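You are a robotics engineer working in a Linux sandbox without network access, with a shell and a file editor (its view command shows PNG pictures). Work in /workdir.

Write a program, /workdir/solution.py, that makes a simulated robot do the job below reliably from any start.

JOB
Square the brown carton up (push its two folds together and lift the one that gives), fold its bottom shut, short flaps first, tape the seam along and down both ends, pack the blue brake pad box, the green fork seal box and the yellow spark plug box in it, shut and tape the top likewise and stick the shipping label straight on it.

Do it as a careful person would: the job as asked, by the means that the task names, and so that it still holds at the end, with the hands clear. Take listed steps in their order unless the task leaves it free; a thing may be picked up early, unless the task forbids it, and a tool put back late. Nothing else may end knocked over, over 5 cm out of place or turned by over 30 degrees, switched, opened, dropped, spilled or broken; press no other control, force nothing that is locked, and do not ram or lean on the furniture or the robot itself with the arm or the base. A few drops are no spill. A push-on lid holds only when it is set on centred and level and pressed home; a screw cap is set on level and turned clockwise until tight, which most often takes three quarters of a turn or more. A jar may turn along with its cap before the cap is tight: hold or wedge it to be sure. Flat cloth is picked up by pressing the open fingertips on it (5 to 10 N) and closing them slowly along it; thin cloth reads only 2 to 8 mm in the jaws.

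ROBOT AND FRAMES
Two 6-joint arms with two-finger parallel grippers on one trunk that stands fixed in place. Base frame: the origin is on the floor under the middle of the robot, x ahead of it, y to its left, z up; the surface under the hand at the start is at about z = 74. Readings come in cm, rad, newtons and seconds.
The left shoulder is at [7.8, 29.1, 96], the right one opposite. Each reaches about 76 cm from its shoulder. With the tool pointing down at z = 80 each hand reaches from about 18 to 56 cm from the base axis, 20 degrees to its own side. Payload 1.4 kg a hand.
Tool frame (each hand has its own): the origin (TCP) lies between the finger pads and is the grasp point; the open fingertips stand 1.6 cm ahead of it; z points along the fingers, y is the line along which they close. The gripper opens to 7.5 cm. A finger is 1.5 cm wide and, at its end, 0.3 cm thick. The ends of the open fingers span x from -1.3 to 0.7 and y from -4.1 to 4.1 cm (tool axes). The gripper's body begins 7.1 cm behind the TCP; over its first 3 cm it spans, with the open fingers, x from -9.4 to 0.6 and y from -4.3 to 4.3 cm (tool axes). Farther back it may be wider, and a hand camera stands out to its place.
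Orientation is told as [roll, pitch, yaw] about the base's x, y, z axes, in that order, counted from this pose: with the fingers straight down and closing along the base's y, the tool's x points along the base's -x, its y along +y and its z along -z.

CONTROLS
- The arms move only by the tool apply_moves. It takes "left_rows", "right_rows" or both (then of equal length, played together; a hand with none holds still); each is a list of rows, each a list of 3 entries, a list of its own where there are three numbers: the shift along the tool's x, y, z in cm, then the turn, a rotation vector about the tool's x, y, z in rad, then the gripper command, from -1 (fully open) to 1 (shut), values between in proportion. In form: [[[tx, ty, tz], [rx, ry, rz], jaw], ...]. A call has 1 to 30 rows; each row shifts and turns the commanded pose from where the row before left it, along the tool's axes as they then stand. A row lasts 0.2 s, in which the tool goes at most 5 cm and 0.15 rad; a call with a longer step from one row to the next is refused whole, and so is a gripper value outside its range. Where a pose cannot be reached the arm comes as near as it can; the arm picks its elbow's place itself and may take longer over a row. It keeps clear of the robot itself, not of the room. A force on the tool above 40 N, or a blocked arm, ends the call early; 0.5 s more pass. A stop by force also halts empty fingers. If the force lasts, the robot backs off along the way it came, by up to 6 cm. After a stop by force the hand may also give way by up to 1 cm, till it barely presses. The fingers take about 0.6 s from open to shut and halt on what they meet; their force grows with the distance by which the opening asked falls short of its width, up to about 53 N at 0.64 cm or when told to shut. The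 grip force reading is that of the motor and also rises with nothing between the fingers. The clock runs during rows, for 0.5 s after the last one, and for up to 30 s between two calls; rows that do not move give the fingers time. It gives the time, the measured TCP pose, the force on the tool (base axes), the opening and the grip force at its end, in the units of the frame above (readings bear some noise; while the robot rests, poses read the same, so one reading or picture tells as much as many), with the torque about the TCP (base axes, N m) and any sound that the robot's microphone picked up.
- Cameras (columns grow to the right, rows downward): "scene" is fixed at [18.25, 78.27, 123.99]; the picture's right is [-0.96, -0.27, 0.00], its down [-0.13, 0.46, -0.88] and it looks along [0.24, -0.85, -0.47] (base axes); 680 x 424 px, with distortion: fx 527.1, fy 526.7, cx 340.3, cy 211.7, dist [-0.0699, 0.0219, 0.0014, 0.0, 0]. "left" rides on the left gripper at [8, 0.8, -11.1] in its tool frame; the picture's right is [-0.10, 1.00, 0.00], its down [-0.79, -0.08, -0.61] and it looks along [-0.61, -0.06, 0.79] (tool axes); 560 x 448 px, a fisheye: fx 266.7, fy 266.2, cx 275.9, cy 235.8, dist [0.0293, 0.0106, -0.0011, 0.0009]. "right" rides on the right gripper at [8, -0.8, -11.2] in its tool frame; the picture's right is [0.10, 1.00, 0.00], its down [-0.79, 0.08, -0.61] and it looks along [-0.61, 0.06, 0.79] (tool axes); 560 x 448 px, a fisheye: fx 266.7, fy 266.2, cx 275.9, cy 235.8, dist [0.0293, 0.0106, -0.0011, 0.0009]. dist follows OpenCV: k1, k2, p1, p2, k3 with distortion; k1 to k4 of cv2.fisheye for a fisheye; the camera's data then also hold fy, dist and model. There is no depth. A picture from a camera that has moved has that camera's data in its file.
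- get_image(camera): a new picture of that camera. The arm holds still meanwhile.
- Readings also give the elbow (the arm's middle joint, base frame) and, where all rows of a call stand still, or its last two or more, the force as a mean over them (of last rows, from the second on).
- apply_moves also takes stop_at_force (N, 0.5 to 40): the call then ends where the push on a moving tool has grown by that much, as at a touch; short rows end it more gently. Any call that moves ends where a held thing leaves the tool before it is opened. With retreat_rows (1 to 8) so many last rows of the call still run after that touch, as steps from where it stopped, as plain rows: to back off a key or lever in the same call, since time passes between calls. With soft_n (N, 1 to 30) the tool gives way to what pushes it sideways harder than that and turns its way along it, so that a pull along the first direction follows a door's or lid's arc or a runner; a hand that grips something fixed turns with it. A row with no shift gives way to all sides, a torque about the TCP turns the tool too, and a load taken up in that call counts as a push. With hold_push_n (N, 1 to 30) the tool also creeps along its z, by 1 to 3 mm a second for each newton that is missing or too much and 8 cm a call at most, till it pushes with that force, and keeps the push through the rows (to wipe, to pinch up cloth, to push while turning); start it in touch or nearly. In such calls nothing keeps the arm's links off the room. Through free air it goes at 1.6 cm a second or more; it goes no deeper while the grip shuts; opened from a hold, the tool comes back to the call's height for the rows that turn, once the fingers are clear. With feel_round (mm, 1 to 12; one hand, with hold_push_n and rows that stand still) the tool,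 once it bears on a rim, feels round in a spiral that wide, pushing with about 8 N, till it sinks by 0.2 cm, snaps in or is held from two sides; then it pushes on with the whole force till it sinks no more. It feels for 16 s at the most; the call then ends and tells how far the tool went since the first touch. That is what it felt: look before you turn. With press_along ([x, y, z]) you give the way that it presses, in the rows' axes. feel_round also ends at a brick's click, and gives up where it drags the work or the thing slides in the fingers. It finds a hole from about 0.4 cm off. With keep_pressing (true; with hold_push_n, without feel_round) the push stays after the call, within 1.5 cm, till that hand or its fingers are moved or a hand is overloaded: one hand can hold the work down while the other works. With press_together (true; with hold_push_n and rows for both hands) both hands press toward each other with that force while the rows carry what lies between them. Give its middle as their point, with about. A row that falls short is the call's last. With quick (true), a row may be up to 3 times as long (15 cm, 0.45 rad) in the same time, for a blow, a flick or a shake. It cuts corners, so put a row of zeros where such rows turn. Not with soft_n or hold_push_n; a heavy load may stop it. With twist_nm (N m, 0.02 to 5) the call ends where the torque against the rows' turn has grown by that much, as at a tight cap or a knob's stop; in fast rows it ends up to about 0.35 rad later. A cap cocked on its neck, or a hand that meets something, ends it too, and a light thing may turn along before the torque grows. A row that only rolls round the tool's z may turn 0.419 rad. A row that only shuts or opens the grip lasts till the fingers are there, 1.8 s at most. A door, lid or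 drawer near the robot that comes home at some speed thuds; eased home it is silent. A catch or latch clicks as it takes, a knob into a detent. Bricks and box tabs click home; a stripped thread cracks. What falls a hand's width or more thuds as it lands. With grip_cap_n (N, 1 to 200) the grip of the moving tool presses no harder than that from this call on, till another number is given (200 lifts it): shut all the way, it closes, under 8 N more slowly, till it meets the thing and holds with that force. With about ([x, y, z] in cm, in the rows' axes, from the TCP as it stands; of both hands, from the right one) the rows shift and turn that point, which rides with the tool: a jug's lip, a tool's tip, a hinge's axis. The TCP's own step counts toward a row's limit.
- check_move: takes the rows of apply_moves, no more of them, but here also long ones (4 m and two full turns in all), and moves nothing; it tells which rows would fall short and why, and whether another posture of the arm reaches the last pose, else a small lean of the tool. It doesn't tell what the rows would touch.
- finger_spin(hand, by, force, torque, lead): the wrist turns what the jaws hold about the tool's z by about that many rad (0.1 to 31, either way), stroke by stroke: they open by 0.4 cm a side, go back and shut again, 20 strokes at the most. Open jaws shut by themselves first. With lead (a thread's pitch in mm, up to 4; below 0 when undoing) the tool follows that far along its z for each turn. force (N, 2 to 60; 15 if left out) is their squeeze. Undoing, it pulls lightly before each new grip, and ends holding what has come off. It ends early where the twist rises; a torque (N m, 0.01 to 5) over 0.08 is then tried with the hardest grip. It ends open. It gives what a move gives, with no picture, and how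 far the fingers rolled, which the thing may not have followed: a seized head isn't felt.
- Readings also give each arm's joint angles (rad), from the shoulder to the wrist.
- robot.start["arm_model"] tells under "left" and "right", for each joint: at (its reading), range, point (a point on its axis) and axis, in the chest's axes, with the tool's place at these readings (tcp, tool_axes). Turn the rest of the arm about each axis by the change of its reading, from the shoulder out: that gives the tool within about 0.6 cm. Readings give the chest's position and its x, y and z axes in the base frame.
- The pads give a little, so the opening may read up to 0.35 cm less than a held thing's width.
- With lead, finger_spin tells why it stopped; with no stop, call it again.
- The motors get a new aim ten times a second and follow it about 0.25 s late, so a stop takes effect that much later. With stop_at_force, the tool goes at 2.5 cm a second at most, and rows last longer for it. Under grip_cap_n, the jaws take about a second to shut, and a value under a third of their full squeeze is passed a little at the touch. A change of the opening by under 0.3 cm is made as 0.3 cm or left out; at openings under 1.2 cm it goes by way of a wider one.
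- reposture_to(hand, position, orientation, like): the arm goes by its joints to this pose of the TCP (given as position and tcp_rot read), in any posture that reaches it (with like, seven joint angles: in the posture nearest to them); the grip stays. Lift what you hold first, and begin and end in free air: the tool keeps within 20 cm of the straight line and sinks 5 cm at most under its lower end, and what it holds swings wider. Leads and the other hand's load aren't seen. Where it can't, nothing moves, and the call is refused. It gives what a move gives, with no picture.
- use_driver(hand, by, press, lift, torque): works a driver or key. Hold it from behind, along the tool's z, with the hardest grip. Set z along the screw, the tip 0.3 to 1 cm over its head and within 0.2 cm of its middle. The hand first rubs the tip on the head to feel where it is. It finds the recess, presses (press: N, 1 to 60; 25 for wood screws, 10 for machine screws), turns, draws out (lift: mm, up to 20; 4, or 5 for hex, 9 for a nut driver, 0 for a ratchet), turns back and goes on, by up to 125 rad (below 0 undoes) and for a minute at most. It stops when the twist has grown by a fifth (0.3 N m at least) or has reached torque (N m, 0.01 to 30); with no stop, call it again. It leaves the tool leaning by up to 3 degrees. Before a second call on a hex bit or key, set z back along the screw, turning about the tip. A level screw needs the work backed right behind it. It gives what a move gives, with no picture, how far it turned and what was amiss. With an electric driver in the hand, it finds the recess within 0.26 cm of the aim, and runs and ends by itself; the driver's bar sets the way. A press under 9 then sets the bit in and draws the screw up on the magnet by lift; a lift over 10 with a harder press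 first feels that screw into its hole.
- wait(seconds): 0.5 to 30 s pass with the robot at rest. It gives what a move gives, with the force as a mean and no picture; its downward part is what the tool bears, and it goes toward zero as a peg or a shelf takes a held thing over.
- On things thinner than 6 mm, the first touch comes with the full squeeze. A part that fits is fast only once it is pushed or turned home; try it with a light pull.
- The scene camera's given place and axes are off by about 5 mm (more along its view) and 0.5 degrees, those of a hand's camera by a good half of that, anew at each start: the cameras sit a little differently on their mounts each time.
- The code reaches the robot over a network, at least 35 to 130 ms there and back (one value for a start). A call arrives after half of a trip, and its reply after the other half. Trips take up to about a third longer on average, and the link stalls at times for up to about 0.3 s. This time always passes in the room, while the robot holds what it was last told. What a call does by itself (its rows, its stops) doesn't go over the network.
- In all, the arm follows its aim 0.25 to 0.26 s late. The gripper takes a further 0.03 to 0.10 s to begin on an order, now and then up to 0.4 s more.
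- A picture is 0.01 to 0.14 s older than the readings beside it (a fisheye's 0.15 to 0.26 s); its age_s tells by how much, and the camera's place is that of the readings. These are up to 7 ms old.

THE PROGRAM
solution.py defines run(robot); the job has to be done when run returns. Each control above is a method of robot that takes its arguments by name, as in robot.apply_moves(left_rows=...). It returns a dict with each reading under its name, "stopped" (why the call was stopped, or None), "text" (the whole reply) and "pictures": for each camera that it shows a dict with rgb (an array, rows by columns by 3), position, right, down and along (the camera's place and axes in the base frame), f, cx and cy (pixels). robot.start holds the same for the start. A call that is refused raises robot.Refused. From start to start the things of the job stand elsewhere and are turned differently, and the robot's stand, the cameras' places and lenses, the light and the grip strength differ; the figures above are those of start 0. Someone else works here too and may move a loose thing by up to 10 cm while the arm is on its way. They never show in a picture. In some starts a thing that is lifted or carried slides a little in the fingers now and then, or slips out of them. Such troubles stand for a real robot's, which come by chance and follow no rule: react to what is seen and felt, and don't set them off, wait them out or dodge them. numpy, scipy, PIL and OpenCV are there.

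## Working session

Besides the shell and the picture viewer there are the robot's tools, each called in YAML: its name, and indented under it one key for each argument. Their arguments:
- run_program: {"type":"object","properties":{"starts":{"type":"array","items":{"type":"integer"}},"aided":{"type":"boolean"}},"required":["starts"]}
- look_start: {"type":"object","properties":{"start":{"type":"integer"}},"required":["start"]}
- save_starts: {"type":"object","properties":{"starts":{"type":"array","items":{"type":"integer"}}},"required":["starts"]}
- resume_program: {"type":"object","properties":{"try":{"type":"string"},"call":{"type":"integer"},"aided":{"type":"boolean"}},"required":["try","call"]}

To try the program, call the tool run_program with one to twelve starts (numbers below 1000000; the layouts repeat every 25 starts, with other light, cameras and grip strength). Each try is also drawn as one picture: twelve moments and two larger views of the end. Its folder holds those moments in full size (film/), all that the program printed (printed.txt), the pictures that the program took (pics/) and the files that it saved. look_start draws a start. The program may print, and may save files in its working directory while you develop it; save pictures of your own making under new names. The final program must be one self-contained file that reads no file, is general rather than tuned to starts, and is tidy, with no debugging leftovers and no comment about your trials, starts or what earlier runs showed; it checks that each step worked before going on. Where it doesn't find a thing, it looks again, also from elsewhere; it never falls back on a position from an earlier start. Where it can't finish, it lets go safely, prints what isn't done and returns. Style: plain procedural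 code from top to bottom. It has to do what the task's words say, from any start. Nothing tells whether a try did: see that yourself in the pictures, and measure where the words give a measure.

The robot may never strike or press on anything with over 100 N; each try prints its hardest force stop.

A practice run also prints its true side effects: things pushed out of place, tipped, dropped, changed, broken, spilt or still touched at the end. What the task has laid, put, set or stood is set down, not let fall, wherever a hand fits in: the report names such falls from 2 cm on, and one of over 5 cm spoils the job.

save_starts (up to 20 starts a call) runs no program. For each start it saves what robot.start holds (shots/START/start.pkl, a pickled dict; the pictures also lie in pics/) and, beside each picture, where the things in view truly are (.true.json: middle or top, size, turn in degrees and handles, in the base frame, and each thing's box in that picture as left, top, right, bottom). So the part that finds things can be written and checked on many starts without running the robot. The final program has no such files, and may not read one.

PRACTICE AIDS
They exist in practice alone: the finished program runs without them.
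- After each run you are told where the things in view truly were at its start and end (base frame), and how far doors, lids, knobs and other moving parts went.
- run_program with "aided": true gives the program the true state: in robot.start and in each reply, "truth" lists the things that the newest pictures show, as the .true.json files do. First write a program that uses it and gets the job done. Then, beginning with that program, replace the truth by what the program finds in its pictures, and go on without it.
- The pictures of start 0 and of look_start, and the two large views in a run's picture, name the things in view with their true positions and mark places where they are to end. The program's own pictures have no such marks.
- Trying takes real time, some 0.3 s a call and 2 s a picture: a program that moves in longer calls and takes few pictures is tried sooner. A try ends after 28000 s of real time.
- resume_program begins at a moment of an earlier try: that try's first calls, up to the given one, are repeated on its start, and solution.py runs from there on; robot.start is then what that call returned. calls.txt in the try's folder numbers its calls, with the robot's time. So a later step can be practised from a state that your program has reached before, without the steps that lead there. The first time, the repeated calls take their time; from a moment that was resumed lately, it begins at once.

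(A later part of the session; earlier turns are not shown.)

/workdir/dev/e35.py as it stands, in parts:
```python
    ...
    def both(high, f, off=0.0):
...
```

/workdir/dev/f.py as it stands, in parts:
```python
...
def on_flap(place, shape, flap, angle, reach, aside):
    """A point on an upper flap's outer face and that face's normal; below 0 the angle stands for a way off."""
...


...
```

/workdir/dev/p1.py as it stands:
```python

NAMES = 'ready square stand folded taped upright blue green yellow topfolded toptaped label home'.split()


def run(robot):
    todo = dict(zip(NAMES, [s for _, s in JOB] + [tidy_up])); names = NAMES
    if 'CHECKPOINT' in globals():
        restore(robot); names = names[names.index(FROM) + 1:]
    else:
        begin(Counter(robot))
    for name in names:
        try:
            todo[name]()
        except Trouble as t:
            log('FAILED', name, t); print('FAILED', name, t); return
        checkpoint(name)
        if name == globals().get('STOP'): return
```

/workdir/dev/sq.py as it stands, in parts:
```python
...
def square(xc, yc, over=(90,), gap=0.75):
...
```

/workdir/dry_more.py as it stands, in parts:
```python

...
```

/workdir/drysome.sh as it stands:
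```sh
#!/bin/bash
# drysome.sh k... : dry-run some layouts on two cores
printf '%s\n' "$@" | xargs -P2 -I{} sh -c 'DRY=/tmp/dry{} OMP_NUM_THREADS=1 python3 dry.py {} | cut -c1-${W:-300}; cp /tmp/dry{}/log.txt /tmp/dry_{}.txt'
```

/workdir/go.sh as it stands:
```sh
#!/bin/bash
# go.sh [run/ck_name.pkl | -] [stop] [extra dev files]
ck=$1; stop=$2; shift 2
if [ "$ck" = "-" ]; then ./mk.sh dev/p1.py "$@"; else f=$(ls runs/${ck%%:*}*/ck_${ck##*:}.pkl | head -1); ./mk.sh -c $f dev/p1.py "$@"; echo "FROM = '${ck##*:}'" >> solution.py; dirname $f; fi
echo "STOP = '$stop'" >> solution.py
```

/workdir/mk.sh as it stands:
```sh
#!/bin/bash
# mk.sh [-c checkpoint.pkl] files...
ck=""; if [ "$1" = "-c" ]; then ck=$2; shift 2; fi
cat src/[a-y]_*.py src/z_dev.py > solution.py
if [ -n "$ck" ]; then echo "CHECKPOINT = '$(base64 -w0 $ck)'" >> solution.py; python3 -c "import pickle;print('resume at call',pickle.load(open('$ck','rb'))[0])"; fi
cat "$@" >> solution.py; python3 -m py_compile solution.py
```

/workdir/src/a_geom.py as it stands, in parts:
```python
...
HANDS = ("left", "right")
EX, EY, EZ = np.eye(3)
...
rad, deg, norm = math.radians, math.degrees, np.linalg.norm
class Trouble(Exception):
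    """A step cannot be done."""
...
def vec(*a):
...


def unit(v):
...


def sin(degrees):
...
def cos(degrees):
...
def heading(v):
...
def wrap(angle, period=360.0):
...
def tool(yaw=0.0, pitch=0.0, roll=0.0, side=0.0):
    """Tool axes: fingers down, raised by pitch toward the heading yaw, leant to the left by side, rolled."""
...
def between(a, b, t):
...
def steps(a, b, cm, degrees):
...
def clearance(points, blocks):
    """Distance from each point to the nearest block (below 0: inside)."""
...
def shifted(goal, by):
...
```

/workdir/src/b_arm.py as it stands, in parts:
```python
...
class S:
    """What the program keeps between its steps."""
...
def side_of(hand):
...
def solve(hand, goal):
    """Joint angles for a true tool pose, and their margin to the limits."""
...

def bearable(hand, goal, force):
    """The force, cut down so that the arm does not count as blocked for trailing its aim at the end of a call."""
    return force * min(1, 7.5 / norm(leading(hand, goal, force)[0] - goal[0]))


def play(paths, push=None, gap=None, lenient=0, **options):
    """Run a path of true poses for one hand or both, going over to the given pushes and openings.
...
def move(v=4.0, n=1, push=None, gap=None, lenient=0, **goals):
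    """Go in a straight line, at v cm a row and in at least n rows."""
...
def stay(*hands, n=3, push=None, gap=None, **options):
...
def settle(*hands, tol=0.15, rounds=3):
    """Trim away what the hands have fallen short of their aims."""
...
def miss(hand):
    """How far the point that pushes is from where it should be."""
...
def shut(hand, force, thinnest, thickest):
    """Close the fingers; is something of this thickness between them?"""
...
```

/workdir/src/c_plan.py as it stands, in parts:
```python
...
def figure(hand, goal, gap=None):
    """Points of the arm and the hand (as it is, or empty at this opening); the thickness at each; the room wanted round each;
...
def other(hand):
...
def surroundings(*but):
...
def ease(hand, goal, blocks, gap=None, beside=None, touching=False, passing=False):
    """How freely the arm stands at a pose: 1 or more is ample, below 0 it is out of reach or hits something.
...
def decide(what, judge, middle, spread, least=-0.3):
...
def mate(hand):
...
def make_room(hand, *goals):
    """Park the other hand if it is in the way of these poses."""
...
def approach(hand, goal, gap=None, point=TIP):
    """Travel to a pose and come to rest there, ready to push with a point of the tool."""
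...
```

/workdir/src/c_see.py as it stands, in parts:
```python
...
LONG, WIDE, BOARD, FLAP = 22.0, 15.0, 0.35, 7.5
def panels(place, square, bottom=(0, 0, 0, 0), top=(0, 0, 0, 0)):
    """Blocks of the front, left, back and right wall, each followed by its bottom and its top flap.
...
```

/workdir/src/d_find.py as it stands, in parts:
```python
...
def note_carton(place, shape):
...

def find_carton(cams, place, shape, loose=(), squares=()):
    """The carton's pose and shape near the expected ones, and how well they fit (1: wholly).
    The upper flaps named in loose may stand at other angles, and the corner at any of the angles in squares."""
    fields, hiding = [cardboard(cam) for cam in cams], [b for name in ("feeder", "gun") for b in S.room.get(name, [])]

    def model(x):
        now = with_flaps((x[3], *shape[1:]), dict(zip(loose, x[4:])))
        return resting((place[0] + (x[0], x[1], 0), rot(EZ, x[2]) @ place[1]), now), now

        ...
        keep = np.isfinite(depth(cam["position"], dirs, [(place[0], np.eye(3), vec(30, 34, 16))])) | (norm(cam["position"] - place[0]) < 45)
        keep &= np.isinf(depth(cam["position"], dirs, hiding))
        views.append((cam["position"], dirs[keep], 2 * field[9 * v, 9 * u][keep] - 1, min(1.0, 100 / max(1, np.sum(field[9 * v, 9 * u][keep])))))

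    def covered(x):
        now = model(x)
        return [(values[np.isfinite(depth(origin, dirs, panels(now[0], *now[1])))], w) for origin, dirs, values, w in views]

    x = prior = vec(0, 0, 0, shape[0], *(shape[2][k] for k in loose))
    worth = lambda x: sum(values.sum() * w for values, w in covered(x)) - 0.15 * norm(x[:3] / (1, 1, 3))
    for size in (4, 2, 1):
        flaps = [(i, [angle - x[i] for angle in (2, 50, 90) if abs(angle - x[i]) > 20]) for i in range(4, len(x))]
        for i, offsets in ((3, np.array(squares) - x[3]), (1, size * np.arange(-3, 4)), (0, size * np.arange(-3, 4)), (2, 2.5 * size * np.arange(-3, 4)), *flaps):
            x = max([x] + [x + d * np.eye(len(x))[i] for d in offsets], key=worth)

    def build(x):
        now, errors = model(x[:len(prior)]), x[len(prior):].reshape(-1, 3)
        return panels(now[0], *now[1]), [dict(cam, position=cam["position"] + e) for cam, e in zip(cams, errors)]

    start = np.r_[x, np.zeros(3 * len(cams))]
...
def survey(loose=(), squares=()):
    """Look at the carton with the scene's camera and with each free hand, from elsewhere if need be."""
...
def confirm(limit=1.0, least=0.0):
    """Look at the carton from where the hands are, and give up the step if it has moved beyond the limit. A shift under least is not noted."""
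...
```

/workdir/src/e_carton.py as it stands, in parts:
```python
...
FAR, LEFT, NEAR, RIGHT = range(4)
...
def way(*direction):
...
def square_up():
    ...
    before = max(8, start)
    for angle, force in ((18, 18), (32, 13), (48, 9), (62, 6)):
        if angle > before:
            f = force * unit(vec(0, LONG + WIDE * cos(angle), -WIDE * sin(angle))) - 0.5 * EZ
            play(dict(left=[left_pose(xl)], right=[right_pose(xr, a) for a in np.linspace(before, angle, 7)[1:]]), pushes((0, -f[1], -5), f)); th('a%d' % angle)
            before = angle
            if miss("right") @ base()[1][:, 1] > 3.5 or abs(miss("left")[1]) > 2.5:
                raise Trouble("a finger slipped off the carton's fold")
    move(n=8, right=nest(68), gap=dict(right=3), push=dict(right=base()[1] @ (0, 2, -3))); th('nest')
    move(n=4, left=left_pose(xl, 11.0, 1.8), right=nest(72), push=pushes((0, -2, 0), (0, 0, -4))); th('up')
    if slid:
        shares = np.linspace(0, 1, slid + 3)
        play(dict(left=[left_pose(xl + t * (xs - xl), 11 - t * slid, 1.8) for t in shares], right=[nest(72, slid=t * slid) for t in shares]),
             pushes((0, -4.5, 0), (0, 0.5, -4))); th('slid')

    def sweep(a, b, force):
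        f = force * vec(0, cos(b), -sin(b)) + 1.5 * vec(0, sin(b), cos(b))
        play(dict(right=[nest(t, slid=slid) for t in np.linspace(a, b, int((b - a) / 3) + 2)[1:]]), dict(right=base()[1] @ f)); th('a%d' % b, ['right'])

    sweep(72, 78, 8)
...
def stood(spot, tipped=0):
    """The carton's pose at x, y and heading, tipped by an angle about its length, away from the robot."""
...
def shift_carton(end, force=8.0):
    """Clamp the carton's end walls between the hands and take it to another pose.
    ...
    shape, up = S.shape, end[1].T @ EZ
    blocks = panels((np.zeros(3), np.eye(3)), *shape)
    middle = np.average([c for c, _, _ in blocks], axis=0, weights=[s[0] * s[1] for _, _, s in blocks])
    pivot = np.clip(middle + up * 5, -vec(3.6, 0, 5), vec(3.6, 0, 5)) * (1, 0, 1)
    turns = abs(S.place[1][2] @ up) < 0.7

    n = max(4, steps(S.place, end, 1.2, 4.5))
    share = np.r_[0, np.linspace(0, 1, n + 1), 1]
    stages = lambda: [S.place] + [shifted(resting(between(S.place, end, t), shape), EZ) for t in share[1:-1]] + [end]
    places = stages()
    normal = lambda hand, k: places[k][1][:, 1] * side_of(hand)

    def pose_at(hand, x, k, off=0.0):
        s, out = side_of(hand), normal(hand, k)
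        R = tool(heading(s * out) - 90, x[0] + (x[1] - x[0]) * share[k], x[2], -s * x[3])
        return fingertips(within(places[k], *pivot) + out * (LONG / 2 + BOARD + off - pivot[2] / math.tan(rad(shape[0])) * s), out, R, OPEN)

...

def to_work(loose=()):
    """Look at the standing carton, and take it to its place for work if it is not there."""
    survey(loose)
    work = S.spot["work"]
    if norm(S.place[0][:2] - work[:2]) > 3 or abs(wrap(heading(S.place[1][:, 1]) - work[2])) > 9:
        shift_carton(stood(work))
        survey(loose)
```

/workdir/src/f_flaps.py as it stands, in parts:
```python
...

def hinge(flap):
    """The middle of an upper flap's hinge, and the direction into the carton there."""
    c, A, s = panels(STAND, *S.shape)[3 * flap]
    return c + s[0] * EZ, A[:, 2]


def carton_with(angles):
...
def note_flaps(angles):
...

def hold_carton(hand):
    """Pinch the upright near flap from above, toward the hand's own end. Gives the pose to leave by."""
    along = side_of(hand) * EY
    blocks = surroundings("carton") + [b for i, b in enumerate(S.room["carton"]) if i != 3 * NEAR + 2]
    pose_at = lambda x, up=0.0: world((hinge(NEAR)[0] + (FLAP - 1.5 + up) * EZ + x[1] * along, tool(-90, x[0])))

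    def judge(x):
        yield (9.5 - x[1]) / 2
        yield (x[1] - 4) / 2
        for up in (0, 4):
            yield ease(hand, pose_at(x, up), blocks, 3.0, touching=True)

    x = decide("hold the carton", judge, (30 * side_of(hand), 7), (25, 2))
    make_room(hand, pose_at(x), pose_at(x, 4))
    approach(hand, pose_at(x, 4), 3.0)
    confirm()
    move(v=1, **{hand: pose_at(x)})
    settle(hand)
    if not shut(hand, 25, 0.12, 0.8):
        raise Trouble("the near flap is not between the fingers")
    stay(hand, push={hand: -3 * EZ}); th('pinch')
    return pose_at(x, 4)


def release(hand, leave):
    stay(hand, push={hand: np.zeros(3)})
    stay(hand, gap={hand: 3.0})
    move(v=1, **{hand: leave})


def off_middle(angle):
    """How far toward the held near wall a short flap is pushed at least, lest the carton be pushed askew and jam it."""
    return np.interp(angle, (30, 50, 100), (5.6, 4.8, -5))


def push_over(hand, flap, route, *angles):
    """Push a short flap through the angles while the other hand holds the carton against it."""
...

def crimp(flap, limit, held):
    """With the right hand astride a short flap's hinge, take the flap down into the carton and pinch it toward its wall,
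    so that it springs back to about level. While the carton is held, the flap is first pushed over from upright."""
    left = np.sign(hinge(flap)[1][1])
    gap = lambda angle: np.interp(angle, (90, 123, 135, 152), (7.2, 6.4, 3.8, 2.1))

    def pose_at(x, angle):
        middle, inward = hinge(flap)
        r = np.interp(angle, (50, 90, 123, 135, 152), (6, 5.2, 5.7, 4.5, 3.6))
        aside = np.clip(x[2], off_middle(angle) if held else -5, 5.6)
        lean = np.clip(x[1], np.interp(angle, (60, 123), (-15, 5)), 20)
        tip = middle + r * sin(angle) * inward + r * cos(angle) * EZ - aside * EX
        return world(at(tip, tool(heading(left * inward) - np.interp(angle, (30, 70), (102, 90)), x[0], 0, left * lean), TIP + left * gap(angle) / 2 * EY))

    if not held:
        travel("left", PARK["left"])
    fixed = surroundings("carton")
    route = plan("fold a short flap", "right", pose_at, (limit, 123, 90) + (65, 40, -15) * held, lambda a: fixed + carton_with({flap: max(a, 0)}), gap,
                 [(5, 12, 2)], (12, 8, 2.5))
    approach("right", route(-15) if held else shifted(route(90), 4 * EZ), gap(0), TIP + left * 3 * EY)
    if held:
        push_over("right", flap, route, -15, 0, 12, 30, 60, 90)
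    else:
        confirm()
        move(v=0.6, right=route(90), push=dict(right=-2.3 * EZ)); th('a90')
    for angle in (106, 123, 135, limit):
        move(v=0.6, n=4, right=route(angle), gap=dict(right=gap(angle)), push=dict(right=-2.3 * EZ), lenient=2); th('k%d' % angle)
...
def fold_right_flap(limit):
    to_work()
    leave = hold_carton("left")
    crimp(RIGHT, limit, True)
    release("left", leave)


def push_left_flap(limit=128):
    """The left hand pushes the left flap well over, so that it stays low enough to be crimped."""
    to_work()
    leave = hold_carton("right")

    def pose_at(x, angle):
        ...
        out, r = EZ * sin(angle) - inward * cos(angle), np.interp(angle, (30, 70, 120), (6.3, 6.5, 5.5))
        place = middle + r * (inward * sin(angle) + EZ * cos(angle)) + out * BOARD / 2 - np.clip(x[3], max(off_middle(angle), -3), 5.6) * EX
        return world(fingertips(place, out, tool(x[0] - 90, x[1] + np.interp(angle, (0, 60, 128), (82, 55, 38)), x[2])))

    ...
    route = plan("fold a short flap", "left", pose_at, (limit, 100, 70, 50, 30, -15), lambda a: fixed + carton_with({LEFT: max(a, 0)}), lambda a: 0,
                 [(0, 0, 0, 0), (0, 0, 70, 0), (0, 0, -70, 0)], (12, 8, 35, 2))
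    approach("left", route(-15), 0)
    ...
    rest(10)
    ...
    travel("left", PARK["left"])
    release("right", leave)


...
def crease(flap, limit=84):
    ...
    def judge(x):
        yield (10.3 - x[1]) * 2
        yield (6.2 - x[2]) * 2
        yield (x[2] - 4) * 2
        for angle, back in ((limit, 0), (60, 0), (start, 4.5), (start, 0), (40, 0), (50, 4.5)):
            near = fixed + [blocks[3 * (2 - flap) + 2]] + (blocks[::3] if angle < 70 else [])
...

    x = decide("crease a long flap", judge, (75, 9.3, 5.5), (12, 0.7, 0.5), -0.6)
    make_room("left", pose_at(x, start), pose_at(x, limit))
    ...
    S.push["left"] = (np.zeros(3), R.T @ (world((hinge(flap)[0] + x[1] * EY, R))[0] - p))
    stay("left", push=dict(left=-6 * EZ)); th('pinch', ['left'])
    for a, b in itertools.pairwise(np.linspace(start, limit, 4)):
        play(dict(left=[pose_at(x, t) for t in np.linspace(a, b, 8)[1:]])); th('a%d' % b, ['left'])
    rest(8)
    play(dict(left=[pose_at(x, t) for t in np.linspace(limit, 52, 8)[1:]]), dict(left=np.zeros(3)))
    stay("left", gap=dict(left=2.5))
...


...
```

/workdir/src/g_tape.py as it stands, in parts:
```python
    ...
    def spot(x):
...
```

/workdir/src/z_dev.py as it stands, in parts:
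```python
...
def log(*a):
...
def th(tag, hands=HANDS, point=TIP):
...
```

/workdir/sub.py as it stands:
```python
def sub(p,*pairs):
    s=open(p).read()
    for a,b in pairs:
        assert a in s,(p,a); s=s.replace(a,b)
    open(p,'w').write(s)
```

```bash
cd /workdir && cat src/a_geom.py | sed -n '1,130p'
```

```text
import functools
import itertools
import math
import re

import cv2
import numpy as np
from scipy.spatial.distance import cdist
from scipy.spatial.transform import Rotation

HANDS = ("left", "right")
EX, EY, EZ = np.eye(3)
DOWN = np.diag([-1.0, 1.0, -1.0])
rad, deg, norm = math.radians, math.degrees, np.linalg.norm


class Trouble(Exception):
    """A step cannot be done."""


# ---------------------------------------------------------------- geometry
# Lengths are in cm, angles in degrees (joints: radians). A pose is (point, axes);
# a block is (middle, axes, half sizes).

def vec(*a):
    return np.array(a, float)


def unit(v):
    return np.asarray(v, float) / norm(v, axis=-1, keepdims=True)


def sin(degrees):
    return math.sin(rad(degrees))


def cos(degrees):
    return math.cos(rad(degrees))


def turn(w):
    """Rotation by a rotation vector in degrees."""
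    return cv2.Rodrigues(np.radians(np.asarray(w, float)))[0]


def rot(axis, degrees):
    return turn(unit(axis) * degrees)


def turn_of(R):
    return np.degrees(Rotation.from_matrix(R).as_rotvec())


def heading(v):
    return deg(math.atan2(v[1], v[0]))


def wrap(angle, period=360.0):
    return (angle + period / 2) % period - period / 2


def tool(yaw=0.0, pitch=0.0, roll=0.0, side=0.0):
    """Tool axes: fingers down, raised by pitch toward the heading yaw, leant to the left by side, rolled."""
    return rot(EZ, yaw) @ rot(EY, -pitch) @ rot(EX, side) @ rot(EZ, roll) @ DOWN


def at(place, R, point):
    """The pose that puts a point, given in the tool's axes, at a place."""
    return np.asarray(place, float) - R @ np.asarray(point, float), R


def between(a, b, t):
    return a[0] + (b[0] - a[0]) * t, a[1] @ turn(turn_of(a[1].T @ b[1]) * t)


def line(a, b, n):
    return [between(a, b, i / n) for i in range(1, n + 1)]


def steps(a, b, cm, degrees):
    return max(1, math.ceil(max(norm(b[0] - a[0]) / cm, norm(turn_of(a[1].T @ b[1])) / degrees)))


def depth(origin, dirs, blocks):
    """Distance along each ray to the nearest block (inf where there is none)."""
    best = np.full(len(dirs), np.inf)
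    for c, A, s in blocks:
        o, d = (origin - c) @ A, dirs @ A + 1e-12
        t0, t1 = (-s - o) / d, (s - o) / d
        near, far = np.minimum(t0, t1).max(1), np.maximum(t0, t1).min(1)
        best = np.where((near < far) & (near > 0), np.minimum(best, near), best)
    return best


def clearance(points, blocks):
    """Distance from each point to the nearest block (below 0: inside)."""
    c, A, s = (np.array(part) for part in zip(*blocks))
    d = np.abs((points - c[:, None]) @ A) - s[:, None]
    return (np.sqrt((np.maximum(d, 0) ** 2).sum(2)) + np.minimum(d.max(2), 0)).min(0)


def within(frame, *point):
    return frame[0] + frame[1] @ vec(*point)


def upright(x, y, yaw, z):
    return vec(x, y, z), rot(EZ, yaw)


def carried(frame, blocks):
    return [(within(frame, *c), frame[1] @ A, s) for c, A, s in blocks]


def corners(*blocks):
    return np.vstack([c + (np.array(list(itertools.product((-1, 1), repeat=3))) * s) @ A.T for c, A, s in blocks])


def swung(goal, hinge, axis, angle):
    Q = rot(axis, angle)
    return hinge + Q @ (goal[0] - hinge), Q @ goal[1]


def shifted(goal, by):
    return goal[0] + by, goal[1]


def block(x, y, z):
    """The upright block between these bounds."""
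    bounds = np.array([x, y, z], float)
    return bounds.mean(1), np.eye(3), (bounds[:, 1] - bounds[:, 0]) / 2
```

```bash
cd /workdir && cp -r src src_097 && python3 - <<'E'
from sub import sub
sub('src/b_arm.py',
('def bearable(hand, goal, force):','def bearable(hand, goal, force, lead=7.5):'),
('min(1, 7.5 / norm(','min(1, lead / norm('))
sub('src/d_find.py',
('''    x = prior = vec(0, 0, 0, shape[0], *(shape[2][k] for k in loose))
''','''    x = prior = vec(0, 0, 0, shape[0], *(shape[2][k] for k in loose))
    if floppy(shape) and not squares and shape[0] > 45:
        squares = shape[0] + vec(-21, -14, -7, 0, 7, 14, 21)
'''),
('''def find_carton(''','''def floppy(shape):
    """Is there no folded flap yet to keep the carton square?"""
    return max(*shape[1], *shape[2]) < 45


def find_carton('''))
sub('src/e_carton.py',
('''; th('nest')
''','''; th('nest')
    if miss("right") @ base()[1][:, 1] < -2.2:
        raise Trouble("the fingers do not get astride the carton's fold")
'''),
('''    stages = lambda:''','''    rolled = share if abs(up[0]) > 0.7 else np.interp(share, (0, 0.3, 1), (0, 0.65, 1))    # lying down, it swings ahead of the hands
    stages = lambda:'''),
('(x[1] - x[0]) * share[k]','(x[1] - x[0]) * rolled[k]'),
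('''def to_work(loose=()):
    """Look at the standing carton, and take it to its place for work if it is not there."""
    survey(loose)
    work = S.spot["work"]
    if norm(S.place[0][:2] - work[:2]) > 3 or abs(wrap(heading(S.place[1][:, 1]) - work[2])) > 9:
        shift_carton(stood(work))
        survey(loose)
''','''def on_flap(blocks, flap, x, up=0.0):
    """The pose for pinching an upper flap's edge: the pitch along the flap, and how far along from its middle."""
    c, A, _ = blocks[3 * flap + 2]
    u, along = A.T[:2]
    return c + (FLAP / 2 - 1.5 + up) * u + x[1] * along, np.column_stack([along, np.cross(u, along), u]) @ tool(0, x[0])


def plan_pinch(hand, flap, stages, seed, bounds, beside=None):
    """How a hand can keep pinching a flap while the carton goes through stages, each given by its blocks."""
    fixed = surroundings("carton")

    def judge(x):
        yield min(x[1] - min(bounds), max(bounds) - x[1]) / 2
        for blocks, up in [(stages[0], 4), (stages[-1], 4)] + [(blocks, 0) for blocks in stages]:
            yield ease(hand, on_flap(blocks, flap, x, up), fixed + blocks[:3 * flap + 2] + blocks[3 * flap + 3:], 3.0, beside and beside(blocks), True)

    return decide("pinch a flap", judge, (seed, np.mean(bounds)), (25, 2))


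def pinch_flap(hand, goal):
    move(v=1, **{hand: goal})
    settle(hand)
    if not shut(hand, 25, 0.12, 0.8):
        raise Trouble("a flap is not between the fingers")


def carry_open(end):
    """Pinch the near and the right flap, and by them take the carton to another pose and square it."""
    def stage(t, lift=0.0):
        return panels(shifted(between(S.place, end, t), lift * EZ), S.shape[0] + t * (90 - S.shape[0]), *S.shape[1:])

    stages = [stage(t) for t in (0, 0.5, 1)]
    xl = plan_pinch("left", NEAR, stages, 35, (-9.5, -4))
    xr = plan_pinch("right", RIGHT, stages, 15, (0, 6.5), lambda blocks: figure("left", on_flap(blocks, NEAR, xl), 3.0))
    poses = lambda t, lift=0.0, up=0.0: dict(left=on_flap(stage(t, lift), NEAR, xl, up), right=on_flap(stage(t, lift), RIGHT, xr, up))
    make_room("left", poses(0, up=4)["left"])
    for hand in HANDS:
        approach(hand, poses(0, up=4)[hand], 3.5)
    confirm()
    for hand in HANDS:
        pinch_flap(hand, poses(0)[hand])
    th('pinch')
    path = [poses(0, 0.6)] + [poses(t, 1.2) for t in np.linspace(0, 1, 2 + steps(S.place, end, 0.8, 2.5))] + [poses(1, 0.7)]
    play({hand: [both[hand] for both in path] for hand in HANDS}); th('over')
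    settle(*HANDS); th('set')
    move(v=0.3, **poses(1)); th('down')
    stay(*HANDS, gap=dict(left=3.0, right=3.0))
    move(v=1, **poses(1, up=4)); th('free')
    note_carton(end, (90, *S.shape[1:]))


def to_work(loose=()):
    """Look at the standing carton, and take it to its place for work if it is not there or not square."""
    work = S.spot["work"]
    survey(loose)
    for _ in range(3):
        pinchable = abs(S.shape[2][NEAR]) < 20 and S.shape[2][RIGHT] < 30
        astray = norm(S.place[0][:2] - work[:2]) > 3 or abs(wrap(heading(S.place[1][:, 1]) - work[2])) > 9
        if not (astray or pinchable and floppy(S.shape) and abs(S.shape[0] - 90) > 3):
            return
        (carry_open if pinchable else shift_carton)(stood(work))
        survey(loose)
'''))
s=open('src/f_flaps.py').read()
a=s.index('def hold_carton'); b=s.index('def crimp(')
s=s[:a]+'''def hold_carton(hand):
    """Pinch the near flap toward the hand's own end and tilt it out of the short flaps' way. Gives the hand's pose by the flap's angle."""
    s = side_of(hand)
    x = plan_pinch(hand, NEAR, [S.room["carton"], carton_with({NEAR: ASIDE})], 30 * s, (-9.5 * s, -4 * s))
    pose_at = lambda angle, up=0.0: on_flap(carton_with({NEAR: angle}), NEAR, x, up)
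    start = S.shape[2][NEAR]
    make_room(hand, pose_at(start), pose_at(start, 4), pose_at(ASIDE))
    approach(hand, pose_at(start, 4), 3.0)
    confirm()
    pinch_flap(hand, pose_at(start))
    stay(hand, push={hand: -3 * EZ}); th('pinch')
    play({hand: [pose_at(angle) for angle in np.linspace(start, ASIDE, 7)[1:]]})
    note_flaps({NEAR: ASIDE}); th('aside')
    return pose_at


def release(hand, pose_at):
    play({hand: [pose_at(angle) for angle in np.linspace(ASIDE, 6, 8)[1:]]})
    move(n=3, push={hand: np.zeros(3)}, **{hand: pose_at(0)})
    stay(hand, gap={hand: 3.0})
    move(v=1, **{hand: pose_at(0, 4)}); th('let go')
    note_flaps({NEAR: 0})


def push_over(hand, flap, route, *angles):
    """Push a short flap through the angles while the other hand holds the carton against it."""
    for a, b in itertools.pairwise(angles):
        level = 2.8 * way(*hinge(flap)[1]) * cos(b)
        force = level - 2.8 * EZ * sin(b)
        play({hand: [route(t) for t in np.linspace(a, b, int((b - a) / 4) + 2)[1:]], other(hand): [S.aim[other(hand)]]},
             {hand: force, other(hand): -level - 3 * EZ}, lenient=1); th('a%d' % b)
        if miss(hand) @ unit(force) < -2.3 or norm(miss(hand)) > 3.5:
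            raise Trouble("a short flap does not give")


'''+s[b:]
open('src/f_flaps.py','w').write(s)
sub('src/f_flaps.py',
('''def hinge(flap):''','''ASIDE = -20


def hinge(flap):'''),
('aside = np.clip(x[2], off_middle(angle) if held else -5, 5.6)','aside = np.clip(x[2], 3 if held else -5, 5)'),
('[(5, 12, 2)], (12, 8, 2.5))','[(5, 12, 4 if held else 2)], (12, 8, 0.6 if held else 2.5))'),
('''    to_work()
    leave = hold_carton("left")
    crimp(RIGHT, limit, True)
    release("left", leave)''','''    to_work((NEAR, RIGHT))
    holding = hold_carton("left")
    crimp(RIGHT, limit, True)
    release("left", holding)'''),
('''    to_work()
    leave = hold_carton("right")''','''    to_work((NEAR,))
    holding = hold_carton("right")'''),
('np.clip(x[3], max(off_middle(angle), -3), 5.6) * EX','np.clip(x[3], 0, 4) * EX'),
('[(0, 0, 0, 0), (0, 0, 70, 0), (0, 0, -70, 0)], (12, 8, 35, 2))','[(0, 0, 0, 2), (0, 0, 70, 2), (0, 0, -70, 2)], (12, 8, 35, 0.6))'),
('release("right", leave)','release("right", holding)'),
('''    to_work()
    crimp(LEFT''','''    to_work((NEAR,))
    crimp(LEFT'''),
('''        yield (10.3 - x[1]) * 2
        yield (6.2 - x[2]) * 2
        yield (x[2] - 4) * 2
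''','''        yield min(10.6 - x[1], x[1] - 9.2, 6.7 - x[2], x[2] - 5.2) * 2
'''),
('(75, 9.3, 5.5), (12, 0.7, 0.5)','(72, 9.8, 6), (12, 0.4, 0.4)'),
('''    stay("left", push=dict(left=-6 * EZ)); th('pinch', ['left'])
    for a, b in itertools.pairwise(np.linspace(start, limit, 4)):
        play(dict(left=[pose_at(x, t) for t in np.linspace(a, b, 8)[1:]])); th('a%d' % b, ['left'])
''','''    stay("left", push=dict(left=bearable("left", (p, R), -6 * EZ, 4.5))); th('pinch', ['left'])
    for a, b in itertools.pairwise(np.linspace(start, limit, 6)):
        play(dict(left=[pose_at(x, t) for t in np.linspace(a, b, 6)[1:]]), lenient=2); th('a%d' % b, ['left'])
        if miss("left")[2] > 1.4:
            break
'''),
('np.linspace(limit, 52, 8)','np.linspace(b, 52, 8)'))
E
grep -n "hold_carton\|def f_\|shift_carton" dry.py | head -20; ./go.sh - home >/dev/null; time W=400 ./drysome.sh 1 6 17 4; grep -h "pinch a flap\|plan fold\|crease a\|clamp" /tmp/dry_6.txt | cut -c1-170
```

```text
49:def f_box(cams, n, *a, **k): return S.spot[n] if n in S.spot else vec(*named(n)['centre'][:2], named(n)['yaw'] % 180)
50:def f_tray(*a): y = named('yellow'); return vec(*y['centre'][:2], 74.7), G['rot'](G['EZ'], y['yaw'] + 89), vec(12, 8, 0.7)
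51:def f_gun(cams, z): return S.spot['gun'] if 'gun' in S.spot else vec(S.place[0][0] + 17, S.place[0][1] + 7.5 - 44, -8)
1 ok 573 cpu 54 ['plan fold a short flap 0.13 -15:[27, -10, 4] 40:[33, 2, 4] 65:[33, 2, 4] 90:[28, -1, 4] 123:[26, 5, 4] 148:[25, 5, 4]']
6 ok 574 cpu 72 ['plan fold a short flap 0.4 -15:[41, 17, 4] 40:[33, 13, 4] 65:[33, 13, 4] 90:[27, 11, 4] 123:[22, 8, 4] 152:[22, 6, 4]', 'plan fold a short flap 0.41 -15:[0, 12, -3, 2] 30:[0, 12, -3, 2] 50:[0, 12, -3, 2] 70:[0, 12, -3, 2] 100:[0, 12, -3, 2] 128:[3, 8, -2, 2]', 'plan fold a short flap 0.23 -15:[30, 16, 5] 40:[41, 16, 5] 65:[34, 20, 5] 90:[28, 20, 5] 123:[22, 20, 5] 148:[22, 17, 5]
17 ok 572 cpu 60 ['plan fold a short flap 0.13 -15:[27, -10, 4] 40:[33, 2, 4] 65:[33, 2, 4] 90:[28, -1, 4] 123:[26, 5, 4] 148:[25, 5, 4]']
4 ok 575 cpu 62 ['plan fold a short flap 0.12 -15:[16, -4, 3] 40:[27, 1, 3] 65:[27, 1, 3] 90:[27, -3, 3] 123:[26, 5, 3] 148:[26, 5, 3]']
decide clamp the carton [65.46 14.    9.91 24.03] 0.86
decide clamp the carton [ 65.14  14.74 -17.42  24.  ] 0.84
decide pinch a flap [63.47 -5.79] 0.63
decide pinch a flap [38.62  2.67] 1.0
decide pinch a flap [65.82 -5.56] 0.55
plan fold a short flap 0.4 -15:[41, 17, 4] 40:[33, 13, 4] 65:[33, 13, 4] 90:[27, 11, 4] 123:[22, 8, 4] 152:[22, 6, 4]
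decide pinch a flap [21.37  6.75] 1.0
plan fold a short flap 0.41 -15:[0, 12, -3, 2] 30:[0, 12, -3, 2] 50:[0, 12, -3, 2] 70:[0, 12, -3, 2] 100:[0, 12, -3, 2] 128:[3, 8, -2, 2]
plan fold a short flap 1.0 90:[1, 11, 4] 123:[1, 11, 4] 152:[5, 12, 3]
decide crease a long flap [72.   9.8  6. ] 1.0
decide crease a long flap [72.   9.8  6. ] 1.0
decide clamp the carton [69.81  3.48 -1.23 31.79] 1.0
decide clamp the carton [ 78.89  25.45 -15.81  19.05] 0.52
decide clamp the carton [70.05  4.61  3.79 29.72] 1.0
decide clamp the carton [69.45  7.23 -7.6  24.11] 1.0
decide pinch a flap [57.64 -6.3 ] 1.0
decide pinch a flap [27.62  3.17] 1.0
decide pinch a flap [61.   -5.84] 0.9
plan fold a short flap 0.23 -15:[30, 16, 5] 40:[41, 16, 5] 65:[34, 20, 5] 90:[28, 20, 5] 123:[22, 20, 5] 148:[22, 17, 5]
decide pinch a flap [5.84 6.72] 1.0
plan fold a short flap 0.67 -15:[-5, 7, 3, 2] 30:[-5, 7, 3, 2] 50:[-5, 7, 3, 2] 70:[-5, 7, 3, 2] 100:[-5, 7, 3, 2] 128:[-5, 6, 3, 2]
plan fold a short flap 1.0 90:[8, 13, 4] 123:[8, 13, 4] 148:[9, 13, 3]
decide crease a long flap [72.   9.8  6. ] 1.0
decide crease a long flap [72.   9.8  6. ] 1.0
real	2m14.924s
user	3m58.466s
sys	0m0.461s
```

```bash
cd /workdir && cat dry.py | sed -n '1,200p' | cut -c1-220
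```

```text
"""dry.py [start]: run solution.py on an ideal kinematic stand-in, to catch typos and reach errors"""
import re, time, sys, pickle, json, runpy, os, base64, numpy as np, traceback
from scipy.spatial.transform import Rotation
DIR = os.environ.get('DRY', '/tmp/dry'); os.makedirs(DIR, exist_ok=True)
G = {}
exec(compile(open('/workdir/solution.py').read(), '/workdir/solution.py', 'exec'), G)
class Robot:
    class Refused(Exception): pass
    def __init__(s, k):
        s.start = pickle.load(open(f'/workdir/shots/{k % 25}/start.pkl', 'rb'))
        T = {}
        for c in ('scene', 'left', 'right'):
            for t in json.load(open(f'/workdir/shots/{k % 25}/pics/000_{c}.true.json'))['things']: T[t['name']] = t
        s.start['truth'] = list(T.values())
        s.r = {k: v for k, v in s.start.items() if k != 'pictures'}
        s.P = {h: G['reading'](h, s.r) for h in ('left', 'right')}
        s.P0 = dict(s.P)
        if 'CHECKPOINT' in G:
            s.P = dict(pickle.loads(base64.b64decode(G['CHECKPOINT']))[1]['cmd'])
            for h in s.P: s.put(h); s.start.update(s.r)
        s.n = 0
    def put(s, h):
        p, R = s.P[h]
        s.r[h + '_position'], s.r[h + '_tcp_rot'] = p, Rotation.from_matrix(R @ G['DOWN']).as_euler('xyz')
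    def apply_moves(s, left_rows=None, right_rows=None, **k):
        s.n += 1
        for h, rows in (('left', left_rows), ('right', right_rows)):
            if rows is None: continue
            assert 1 <= len(rows) <= 30
            p, R = s.P[h]
            for t, w, j in rows:
                assert np.linalg.norm(t) <= 5 and np.linalg.norm(w) <= 0.15 and -1 <= j <= 1, (t, w, j)
                p, R = p + R @ np.array(t), R @ Rotation.from_rotvec(w).as_matrix()
            s.P[h] = p, R; s.put(h)
            if not (j > 0.999 and S.thing.get(h)): s.r[h + '_finger_gap'] = (1 - j) * 3.75
        s.r['time'] += 0.5 + 0.2 * len(left_rows or right_rows)
        s.r['text'] = ''
        return dict(s.r)
    def wait(s, seconds): return dict(s.r)
    def get_image(s, camera):
        return dict(pictures={camera: s.start['pictures'][camera]})
S = G['S']; vec = G['vec']
def fake_calibrate():
    for h in ('left', 'right'): G['learn_eye'](G['develop'](h, S.last['pictures'][h]))
    G['swing'](**G['PARK']); T = G['truth'](); c = T.get('brown carton') or T['left top flap']
    return np.array([*c['centre'][:2], 0.0]) - (0 if 'size' in c else np.array([8.5, 3.5, 0]))
G['calibrate'] = fake_calibrate
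def named(n): return [t for k, t in G['truth']().items() if k.startswith(n)][0]
def f_box(cams, n, *a, **k): return S.spot[n] if n in S.spot else vec(*named(n)['centre'][:2], named(n)['yaw'] % 180)
def f_tray(*a): y = named('yellow'); return vec(*y['centre'][:2], 74.7), G['rot'](G['EZ'], y['yaw'] + 89), vec(12, 8, 0.7)
def f_gun(cams, z): return S.spot['gun'] if 'gun' in S.spot else vec(S.place[0][0] + 17, S.place[0][1] + 7.5 - 44, -8)
G.update(find_box=f_box, find_tray=f_tray, find_gun=f_gun, find_label=lambda *a: vec(*named('shipping')['centre'][:2], named('shipping')['yaw'] + 90),
         find_carton=lambda cams, place, shape, *a: (place, shape, 1.0), refine=lambda cams, f, b, x, *a, **k: (x, 1.0), keep=lambda *a: 0, hued=lambda *a: 0,
         look=lambda n: None, th=lambda *a: 0, shut=lambda h, f, a, b: G['stay'](h, gap={h: 0}) or S.last.update({h + '_finger_gap': (a + b) / 2}) or S.robot.r.r.update({h + '_finger_gap': (a + b) / 2}) or True)
if os.path.exists('/workdir/dry_more.py'): exec(open('/workdir/dry_more.py').read())
_pose = G['pose']
G['pose'] = lambda h: G['S'].aim.get(h) or _pose(h)
os.chdir(DIR)
for k in (sys.argv[1:] or ['0']):
    if os.path.exists('log.txt'): os.remove('log.txt')
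    r = Robot(int(k)); [d.clear() for d in (S.aim, S.room, S.spot)]; t0 = time.time()
    try:
        G['run'](r); print(k, 'ok', r.n, 'cpu %.0f' % (time.time() - t0), [l.strip() for l in open('log.txt') if l.startswith('TROUBLE') or l.startswith('decide') and float(l.split()[-1]) < 0.45 or l.startswith('plan') a
    except Exception as e:
        tb = traceback.extract_tb(e.__traceback__)
        print(k, 'FAIL', repr(e), [t.name + ':%d' % t.lineno for t in tb[2:]], flush=True)
        os.system('grep -B2 -m1 -e REACH -e TROUBLE log.txt | cut -c1-150')
```

```bash
cd /workdir && cat > dev/why.py <<'E'


def why(hand, goal, blocks, gap=None, beside=None, touching=True):
    points, thick, wanted, margin = figure(hand, goal, gap)
    keep = wanted > 0.25 if touching else wanted > 0
    points, thick, wanted = points[keep], thick[keep], wanted[keep]
    each = [((clearance(points, [b]) - thick) / wanted) for b in blocks]
    k = int(np.argmin([e.min() for e in each])); i = each[k].argmin()
    out = f'margin {(margin - 0.03) / 0.22:.2f} q{solve(hand, goal)[0].round(1)} block{k - len(blocks)} {each[k].min():.2f} at {((points[i] - goal[0]) @ goal[1]).round(1)}'
    if beside is not None:
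        gaps = cdist(points, beside[0]) - 1.5 * (thick[:, None] + beside[1]); i, j = np.unravel_index(gaps.argmin(), gaps.shape)
        o = S.aim[other(hand)]
        out += f' mate {gaps.min() / 2.5:.2f} mine {((points[i] - goal[0]) @ goal[1]).round(1)} theirs {((beside[0][j] - o[0]) @ o[1]).round(1)}'
    return out


_plan = plan
def plan(what, hand, pose_at, keys, blocks_at, gap_at, seeds, spread):
    route = _plan(what, hand, pose_at, keys, blocks_at, gap_at, seeds, spread)
    for t in keys:
        log('   why', t, why(hand, route(t), blocks_at(t), gap_at(t), mate(hand)))
    return route
E
./go.sh - topfolded dev/why.py >/dev/null; W=100 ./drysome.sh 1 6; for k in 1 6; do grep -h -A6 "plan fold.*40:" /tmp/dry_$k.txt | cut -c1-170; done
```

```text
1 ok 471 cpu 43 ['plan fold a short flap 0.13 -15:[27, -10, 4] 40:[33, 2, 4] 65:[33, 2, 4] 90:[28, -
6 ok 472 cpu 55 ['plan fold a short flap 0.4 -15:[41, 17, 4] 40:[33, 13, 4] 65:[33, 13, 4] 90:[27, 1
plan fold a short flap 0.51 -15:[29, 14, 4] 40:[34, 21, 4] 65:[34, 21, 4] 90:[26, 21, 4] 123:[21, 18, 4] 152:[21, 12, 4]
   why 152 margin 1.92 q[-0.2  0.7  1.3  1.1  1.2 -0.8] block-4 0.51 at [ 0.6  3.  -9.4] mate 0.51 mine [  8.   21.4 -28.7] theirs [-11.1   1.5 -17.6]
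   why 123 margin 1.53 q[-0.2  0.7  1.2  1.2  1.1 -0.9] block-4 0.60 at [  0.6   4.9 -10.1] mate 0.54 mine [ 12.3  24.  -22.2] theirs [ -9.4  -5.9 -10.1]
   why 90 margin 1.21 q[-0.2  0.7  1.2  1.2  1.  -0.9] block-4 0.97 at [ 0.7  6.2 -6.6] mate 0.76 mine [  6.7  22.7 -24.5] theirs [-11.1   1.5 -17.6]
   why 65 margin 1.58 q[-0.3  0.6  1.3  1.2  0.9 -0.9] block-4 0.91 at [ 0.7  3.6 -6.6] mate 1.03 mine [  4.7  23.8 -25.5] theirs [-11.1   1.5 -17.6]
   why 40 margin 1.66 q[-0.3  0.5  1.3  1.1  0.9 -0.8] block-22 1.50 at [ 28.4  26.9 -10.5] mate 1.25 mine [ 10.1  23.1 -24.1] theirs [-11.1   1.5 -17.6]
   why -15 margin 1.01 q[-0.3  0.7  1.   1.3  1.1 -0.7] block-22 1.50 at [32.1 28.2 -9.9] mate 1.39 mine [ 16.5  21.9 -20.3] theirs [ -9.4  -5.9 -10.1]
--
plan fold a short flap 0.13 -15:[27, -10, 4] 40:[33, 2, 4] 65:[33, 2, 4] 90:[28, -1, 4] 123:[26, 5, 4] 148:[25, 5, 4]
   why 148 margin 4.18 q[-0.2  0.6  1.7  0.6  1.2 -0.8] block-4 0.14 at [  0.6   5.5 -10.1] mate 0.14 mine [  7.5  21.3 -35.2] theirs [-11.2   1.  -17.6]
   why 123 margin 4.31 q[-0.2  0.6  1.7  0.6  1.2 -0.7] block-4 0.18 at [  0.6   4.9 -10.1] mate 0.15 mine [  7.4  20.9 -35.6] theirs [-11.2   1.  -17.6]
   why 90 margin 4.59 q[-0.1  0.5  1.8  0.5  1.3 -0.7] block-4 1.05 at [ 0.6 -1.4 -7.1] mate 0.80 mine [  8.1  18.6 -36.9] theirs [-11.2   1.  -17.6]
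   why 65 margin 4.47 q[-0.2  0.4  1.8  0.5  1.2 -0.7] block-4 1.43 at [ 0.7  3.6 -6.6] mate 1.20 mine [  7.2  20.3 -35.6] theirs [-11.2   1.  -17.6]
   why 40 margin 4.33 q[-0.2  0.4  1.8  0.6  1.2 -0.6] block-1 1.33 at [ 0.7  4.4 -1. ] mate 1.46 mine [ 10.4  18.3 -35.5] theirs [-11.2   1.  -17.6]
   why -15 margin 4.03 q[-0.2  0.4  1.6  0.6  1.5 -0.5] block-1 0.13 at [ 0.7  4.3 -1. ] mate 1.08 mine [ 15.3  14.  -36. ] theirs [-11.2   1.  -17.6]
plan fold a short flap 0.4 -15:[41, 17, 4] 40:[33, 13, 4] 65:[33, 13, 4] 90:[27, 11, 4] 123:[22, 8, 4] 152:[22, 6, 4]
   why 152 margin 1.97 q[-0.3  0.7  1.2  1.1  1.2 -0.9] block-4 0.44 at [  0.6   5.6 -10.1] mate 0.44 mine [  9.1  23.3 -27.2] theirs [-10.8   2.1 -17.7]
   why 123 margin 1.95 q[-0.3  0.7  1.2  1.1  1.2 -0.9] block-4 0.40 at [  0.6   4.9 -10.1] mate 0.40 mine [  8.9  23.4 -27. ] theirs [-10.8   2.1 -17.7]
   why 90 margin 1.48 q[-0.3  0.7  1.1  1.2  1.1 -0.9] block-4 0.79 at [ 0.7  6.2 -6.6] mate 0.64 mine [  8.1  24.3 -24.2] theirs [-10.8   2.1 -17.7]
   why 65 margin 1.37 q[-0.4  0.7  1.1  1.2  1.  -1. ] block-4 0.96 at [ 0.6  0.7 -7.1] mate 0.94 mine [  7.   25.1 -23.1] theirs [-10.8   2.1 -17.7]
   why 40 margin 1.39 q[-0.4  0.6  1.1  1.2  1.  -0.9] block-22 1.50 at [ 28.   31.2 -10.9] mate 1.10 mine [ 10.1  23.5 -23.4] theirs [-10.8   2.1 -17.7]
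   why -15 margin 0.54 q[-0.5  0.9  0.7  1.3  0.8 -0.9] block-22 1.50 at [ 27.9  36.3 -12.4] mate 0.95 mine [ 12.4  26.  -19.2] theirs [ -9.4  -5.9 -10.1]
--
plan fold a short flap 0.23 -15:[30, 16, 5] 40:[41, 16, 5] 65:[34, 20, 5] 90:[28, 20, 5] 123:[22, 20, 5] 148:[22, 17, 5]
   why 148 margin 1.59 q[-0.3  1.   1.1  1.2  1.1 -1. ] block-4 0.27 at [ 0.6  2.9 -9.4] mate 0.26 mine [  8.4  27.3 -23.3] theirs [-10.9   1.8 -17.7]
   why 123 margin 1.47 q[-0.3  1.   1.   1.2  1.1 -1. ] block-4 0.23 at [  0.6   4.9 -10.1] mate 0.23 mine [  8.2  27.4 -22.6] theirs [-10.9   1.8 -17.7]
   why 90 margin 1.50 q[-0.4  0.9  1.1  1.2  1.  -1.1] block-4 0.48 at [ 0.7  6.2 -6.6] mate 0.39 mine [  6.7  27.8 -22.2] theirs [-10.9   1.8 -17.7]
   why 65 margin 1.74 q[-0.4  0.8  1.2  1.1  0.9 -1.1] block-4 0.75 at [ 0.7  3.6 -6.6] mate 0.68 mine [  5.1  28.2 -22.7] theirs [-10.9   1.8 -17.7]
   why 40 margin 3.11 q[-0.4  0.6  1.5  0.8  0.8 -0.9] block-1 1.21 at [ 0.7  4.4 -1. ] mate 1.32 mine [  6.8  28.5 -26.3] theirs [-10.9   1.8 -17.7]
   why -15 margin 0.68 q[-0.4  1.   0.8  1.3  1.  -0.9] block-21 1.50 at [ 27.9  36.2 -13.2] mate 1.07 mine [ 13.   25.7 -20.8] theirs [-10.9   1.8 -17.7]
```

```bash
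cd /workdir && python3 - <<'E'
from sub import sub
sub('src/f_flaps.py',('ASIDE = -20','ASIDE = -12'),('np.linspace(start, ASIDE, 7)','np.linspace(start, ASIDE, 5)'),('np.linspace(ASIDE, 6, 8)','np.linspace(ASIDE, 4, 6)'),
('[(5, 12, 4 if held else 2)], (12, 8, 0.6 if held else 2.5))','[(10, 12, 3.8 if held else 2)], (12, 8, 0.6 if held else 2.5))'))
E
./go.sh - topfolded dev/why.py >/dev/null; W=100 ./drysome.sh 1 6; for k in 1 6; do grep -h  "plan fold\|why 15\|why 148\|why -15" /tmp/dry_$k.txt | cut -c1-150; done
```

```text
1 ok 470 cpu 41 []
6 ok 472 cpu 52 ['plan fold a short flap 0.1 -15:[34, 12, 3] 40:[24, 5, 3] 65:[24, 5, 3] 90:[24, 5, 
plan fold a short flap 0.89 -15:[32, 16, 3] 40:[25, 16, 3] 65:[24, 16, 3] 90:[22, 17, 3] 123:[18, 12, 3] 152:[18, 10, 3]
   why 152 margin 1.80 q[-0.2  0.7  1.2  1.1  1.2 -0.8] block-4 0.93 at [  0.6   5.6 -10.1] mate 0.93 mine [ 10.   20.  -28.5] theirs [-11.2   0.8 -17
   why -15 margin 1.01 q[-0.3  0.7  0.9  1.3  1.  -0.8] block-22 1.50 at [ 32.2  29.1 -10.8] mate 2.03 mine [ 16.   22.6 -20.3] theirs [ -9.4  -5.9 -1
plan fold a short flap 1.0 -15:[-5, 0, 8, 2] 30:[-5, 0, 8, 2] 50:[-5, 0, 8, 2] 70:[-5, 0, 8, 2] 100:[-5, 0, 8, 2] 128:[-5, 0, 8, 2]
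   why -15 margin 3.12 q[ 0.9  0.3  2.2 -0.8  1.4  0.1] block-22 1.50 at [  8.5  -3.5 -48.8] mate 4.28 mine [-2.3 -0.7 -0.5] theirs [10.5  2.3 -9.8]
plan fold a short flap 1.0 90:[10, 9, 3] 123:[10, 9, 3] 152:[12, 9, 3]
   why 152 margin 3.24 q[ 0.5  0.3  1.9  0.8  1.7 -0.1] block-4 1.01 at [  3.6  -2.3 -11.4] mate 14.45 mine [-11.4  -1.  -17.4] theirs [-4.7 -6.4 -6.6
plan fold a short flap 0.57 -15:[24, 24, 3] 40:[23, 3, 3] 65:[23, 3, 3] 90:[23, 3, 3] 123:[22, 5, 3] 148:[21, 5, 3]
   why 148 margin 3.75 q[-0.1  0.7  1.6  0.7  1.3 -0.7] block-4 0.58 at [  0.6   5.5 -10.1] mate 0.58 mine [  8.   19.7 -35.8] theirs [-11.2   0.5 -17
   why -15 margin 0.91 q[-0.3  0.9  0.9  1.3  1.  -0.8] block-21 1.50 at [ 31.8  30.5 -10.9] mate 1.33 mine [ 13.4  21.5 -21.7] theirs [-11.2   0.5 -1
plan fold a short flap 1.0 -15:[-5, 0, 7, 2] 30:[-5, 0, 7, 2] 50:[-5, 0, 7, 2] 70:[-5, 0, 7, 2] 100:[-5, 0, 7, 2] 128:[-5, 0, 7, 2]
   why -15 margin 1.73 q[ 0.9  0.6  2.3 -1.1  1.4  0.1] block-21 1.50 at [  0.9  -5.  -49.9] mate 5.93 mine [-3.6 -1.  -1.5] theirs [10.5  2.3 -9.8]
plan fold a short flap 1.0 90:[10, 10, 3] 123:[10, 10, 3] 148:[12, 10, 3]
   why 148 margin 4.55 q[ 0.5  0.4  2.   0.5  1.7 -0.1] block-4 1.02 at [  3.6  -2.3 -11.4] mate 14.57 mine [-11.3  -0.9 -17.5] theirs [-3.3 -6.4 -6.6
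plan fold a short flap 0.1 -15:[34, 12, 3] 40:[24, 5, 3] 65:[24, 5, 3] 90:[24, 5, 3] 123:[20, 5, 3] 152:[21, 5, 3]
   why 152 margin 1.92 q[-0.3  0.7  1.2  1.1  1.2 -0.9] block-4 0.65 at [  0.6   5.6 -10.1] mate 0.66 mine [ 10.2  22.8 -27.2] theirs [ -9.4  -5.9 -10
   why -15 margin 0.10 q[-0.4  0.9  0.5  1.4  1.  -0.8] block-22 1.50 at [ 31.3  34.4 -12. ] mate 0.87 mine [ 13.3  21.7 -19.1] theirs [-9.4 -5.9 -7.1
plan fold a short flap 0.41 -15:[-4, 13, 5, 2] 30:[-4, 13, 5, 2] 50:[-4, 13, 5, 2] 70:[-4, 13, 5, 2] 100:[-4, 13, 5, 2] 128:[0, 8, 0, 2]
   why -15 margin 1.54 q[ 1.   0.6  2.1 -1.2  1.5  0.1] block-22 1.50 at [ -3.8  -2.8 -55.7] mate 4.45 mine [-2.3 -0.7 -0.5] theirs [10.5  2.3 -9.8]
plan fold a short flap 1.0 90:[10, 9, 3] 123:[10, 9, 3] 152:[12, 9, 3]
   why 152 margin 3.38 q[ 0.3  0.3  1.9  0.8  1.7 -0.3] block-4 1.01 at [  3.6  -2.3 -11.4] mate 17.45 mine [-11.1  -2.1 -17.4] theirs [-4.7 -6.4 -6.6
plan fold a short flap 0.61 -15:[34, 16, 4] 40:[28, 21, 4] 65:[28, 21, 4] 90:[21, 21, 4] 123:[18, 17, 4] 148:[17, 15, 4]
   why 148 margin 1.47 q[-0.3  1.   1.   1.2  1.2 -1. ] block-4 0.66 at [  0.6   5.5 -10.1] mate 0.66 mine [  8.8  24.3 -24.8] theirs [-11.    1.  -17
   why -15 margin 1.00 q[-0.5  0.9  0.9  1.2  0.9 -0.9] block-21 1.50 at [ 26.7  37.  -15.3] mate 1.86 mine [ 11.5  26.6 -22.6] theirs [-11.    1.  -1
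plan fold a short flap 0.67 -15:[-4, 7, 16, 2] 30:[-4, 7, 16, 2] 50:[-4, 7, 16, 2] 70:[-4, 7, 16, 2] 100:[-4, 7, 16, 2] 128:[-1, 6, 1, 2]
   why -15 margin 1.23 q[ 0.9  0.8  2.  -1.2  1.5  0.3] block-21 1.50 at [ -5.3  -4.1 -55.9] mate 5.75 mine [-2.3 -0.7 -0.5] theirs [10.5  2.3 -9.8]
plan fold a short flap 1.0 90:[10, 10, 3] 123:[10, 10, 3] 148:[12, 10, 3]
   why 148 margin 4.41 q[ 0.3  0.4  2.1  0.5  1.7 -0.3] block-4 1.02 at [  3.6  -2.3 -11.4] mate 17.55 mine [-11.   -2.  -17.4] theirs [-3.3 -6.4 -6.6
```

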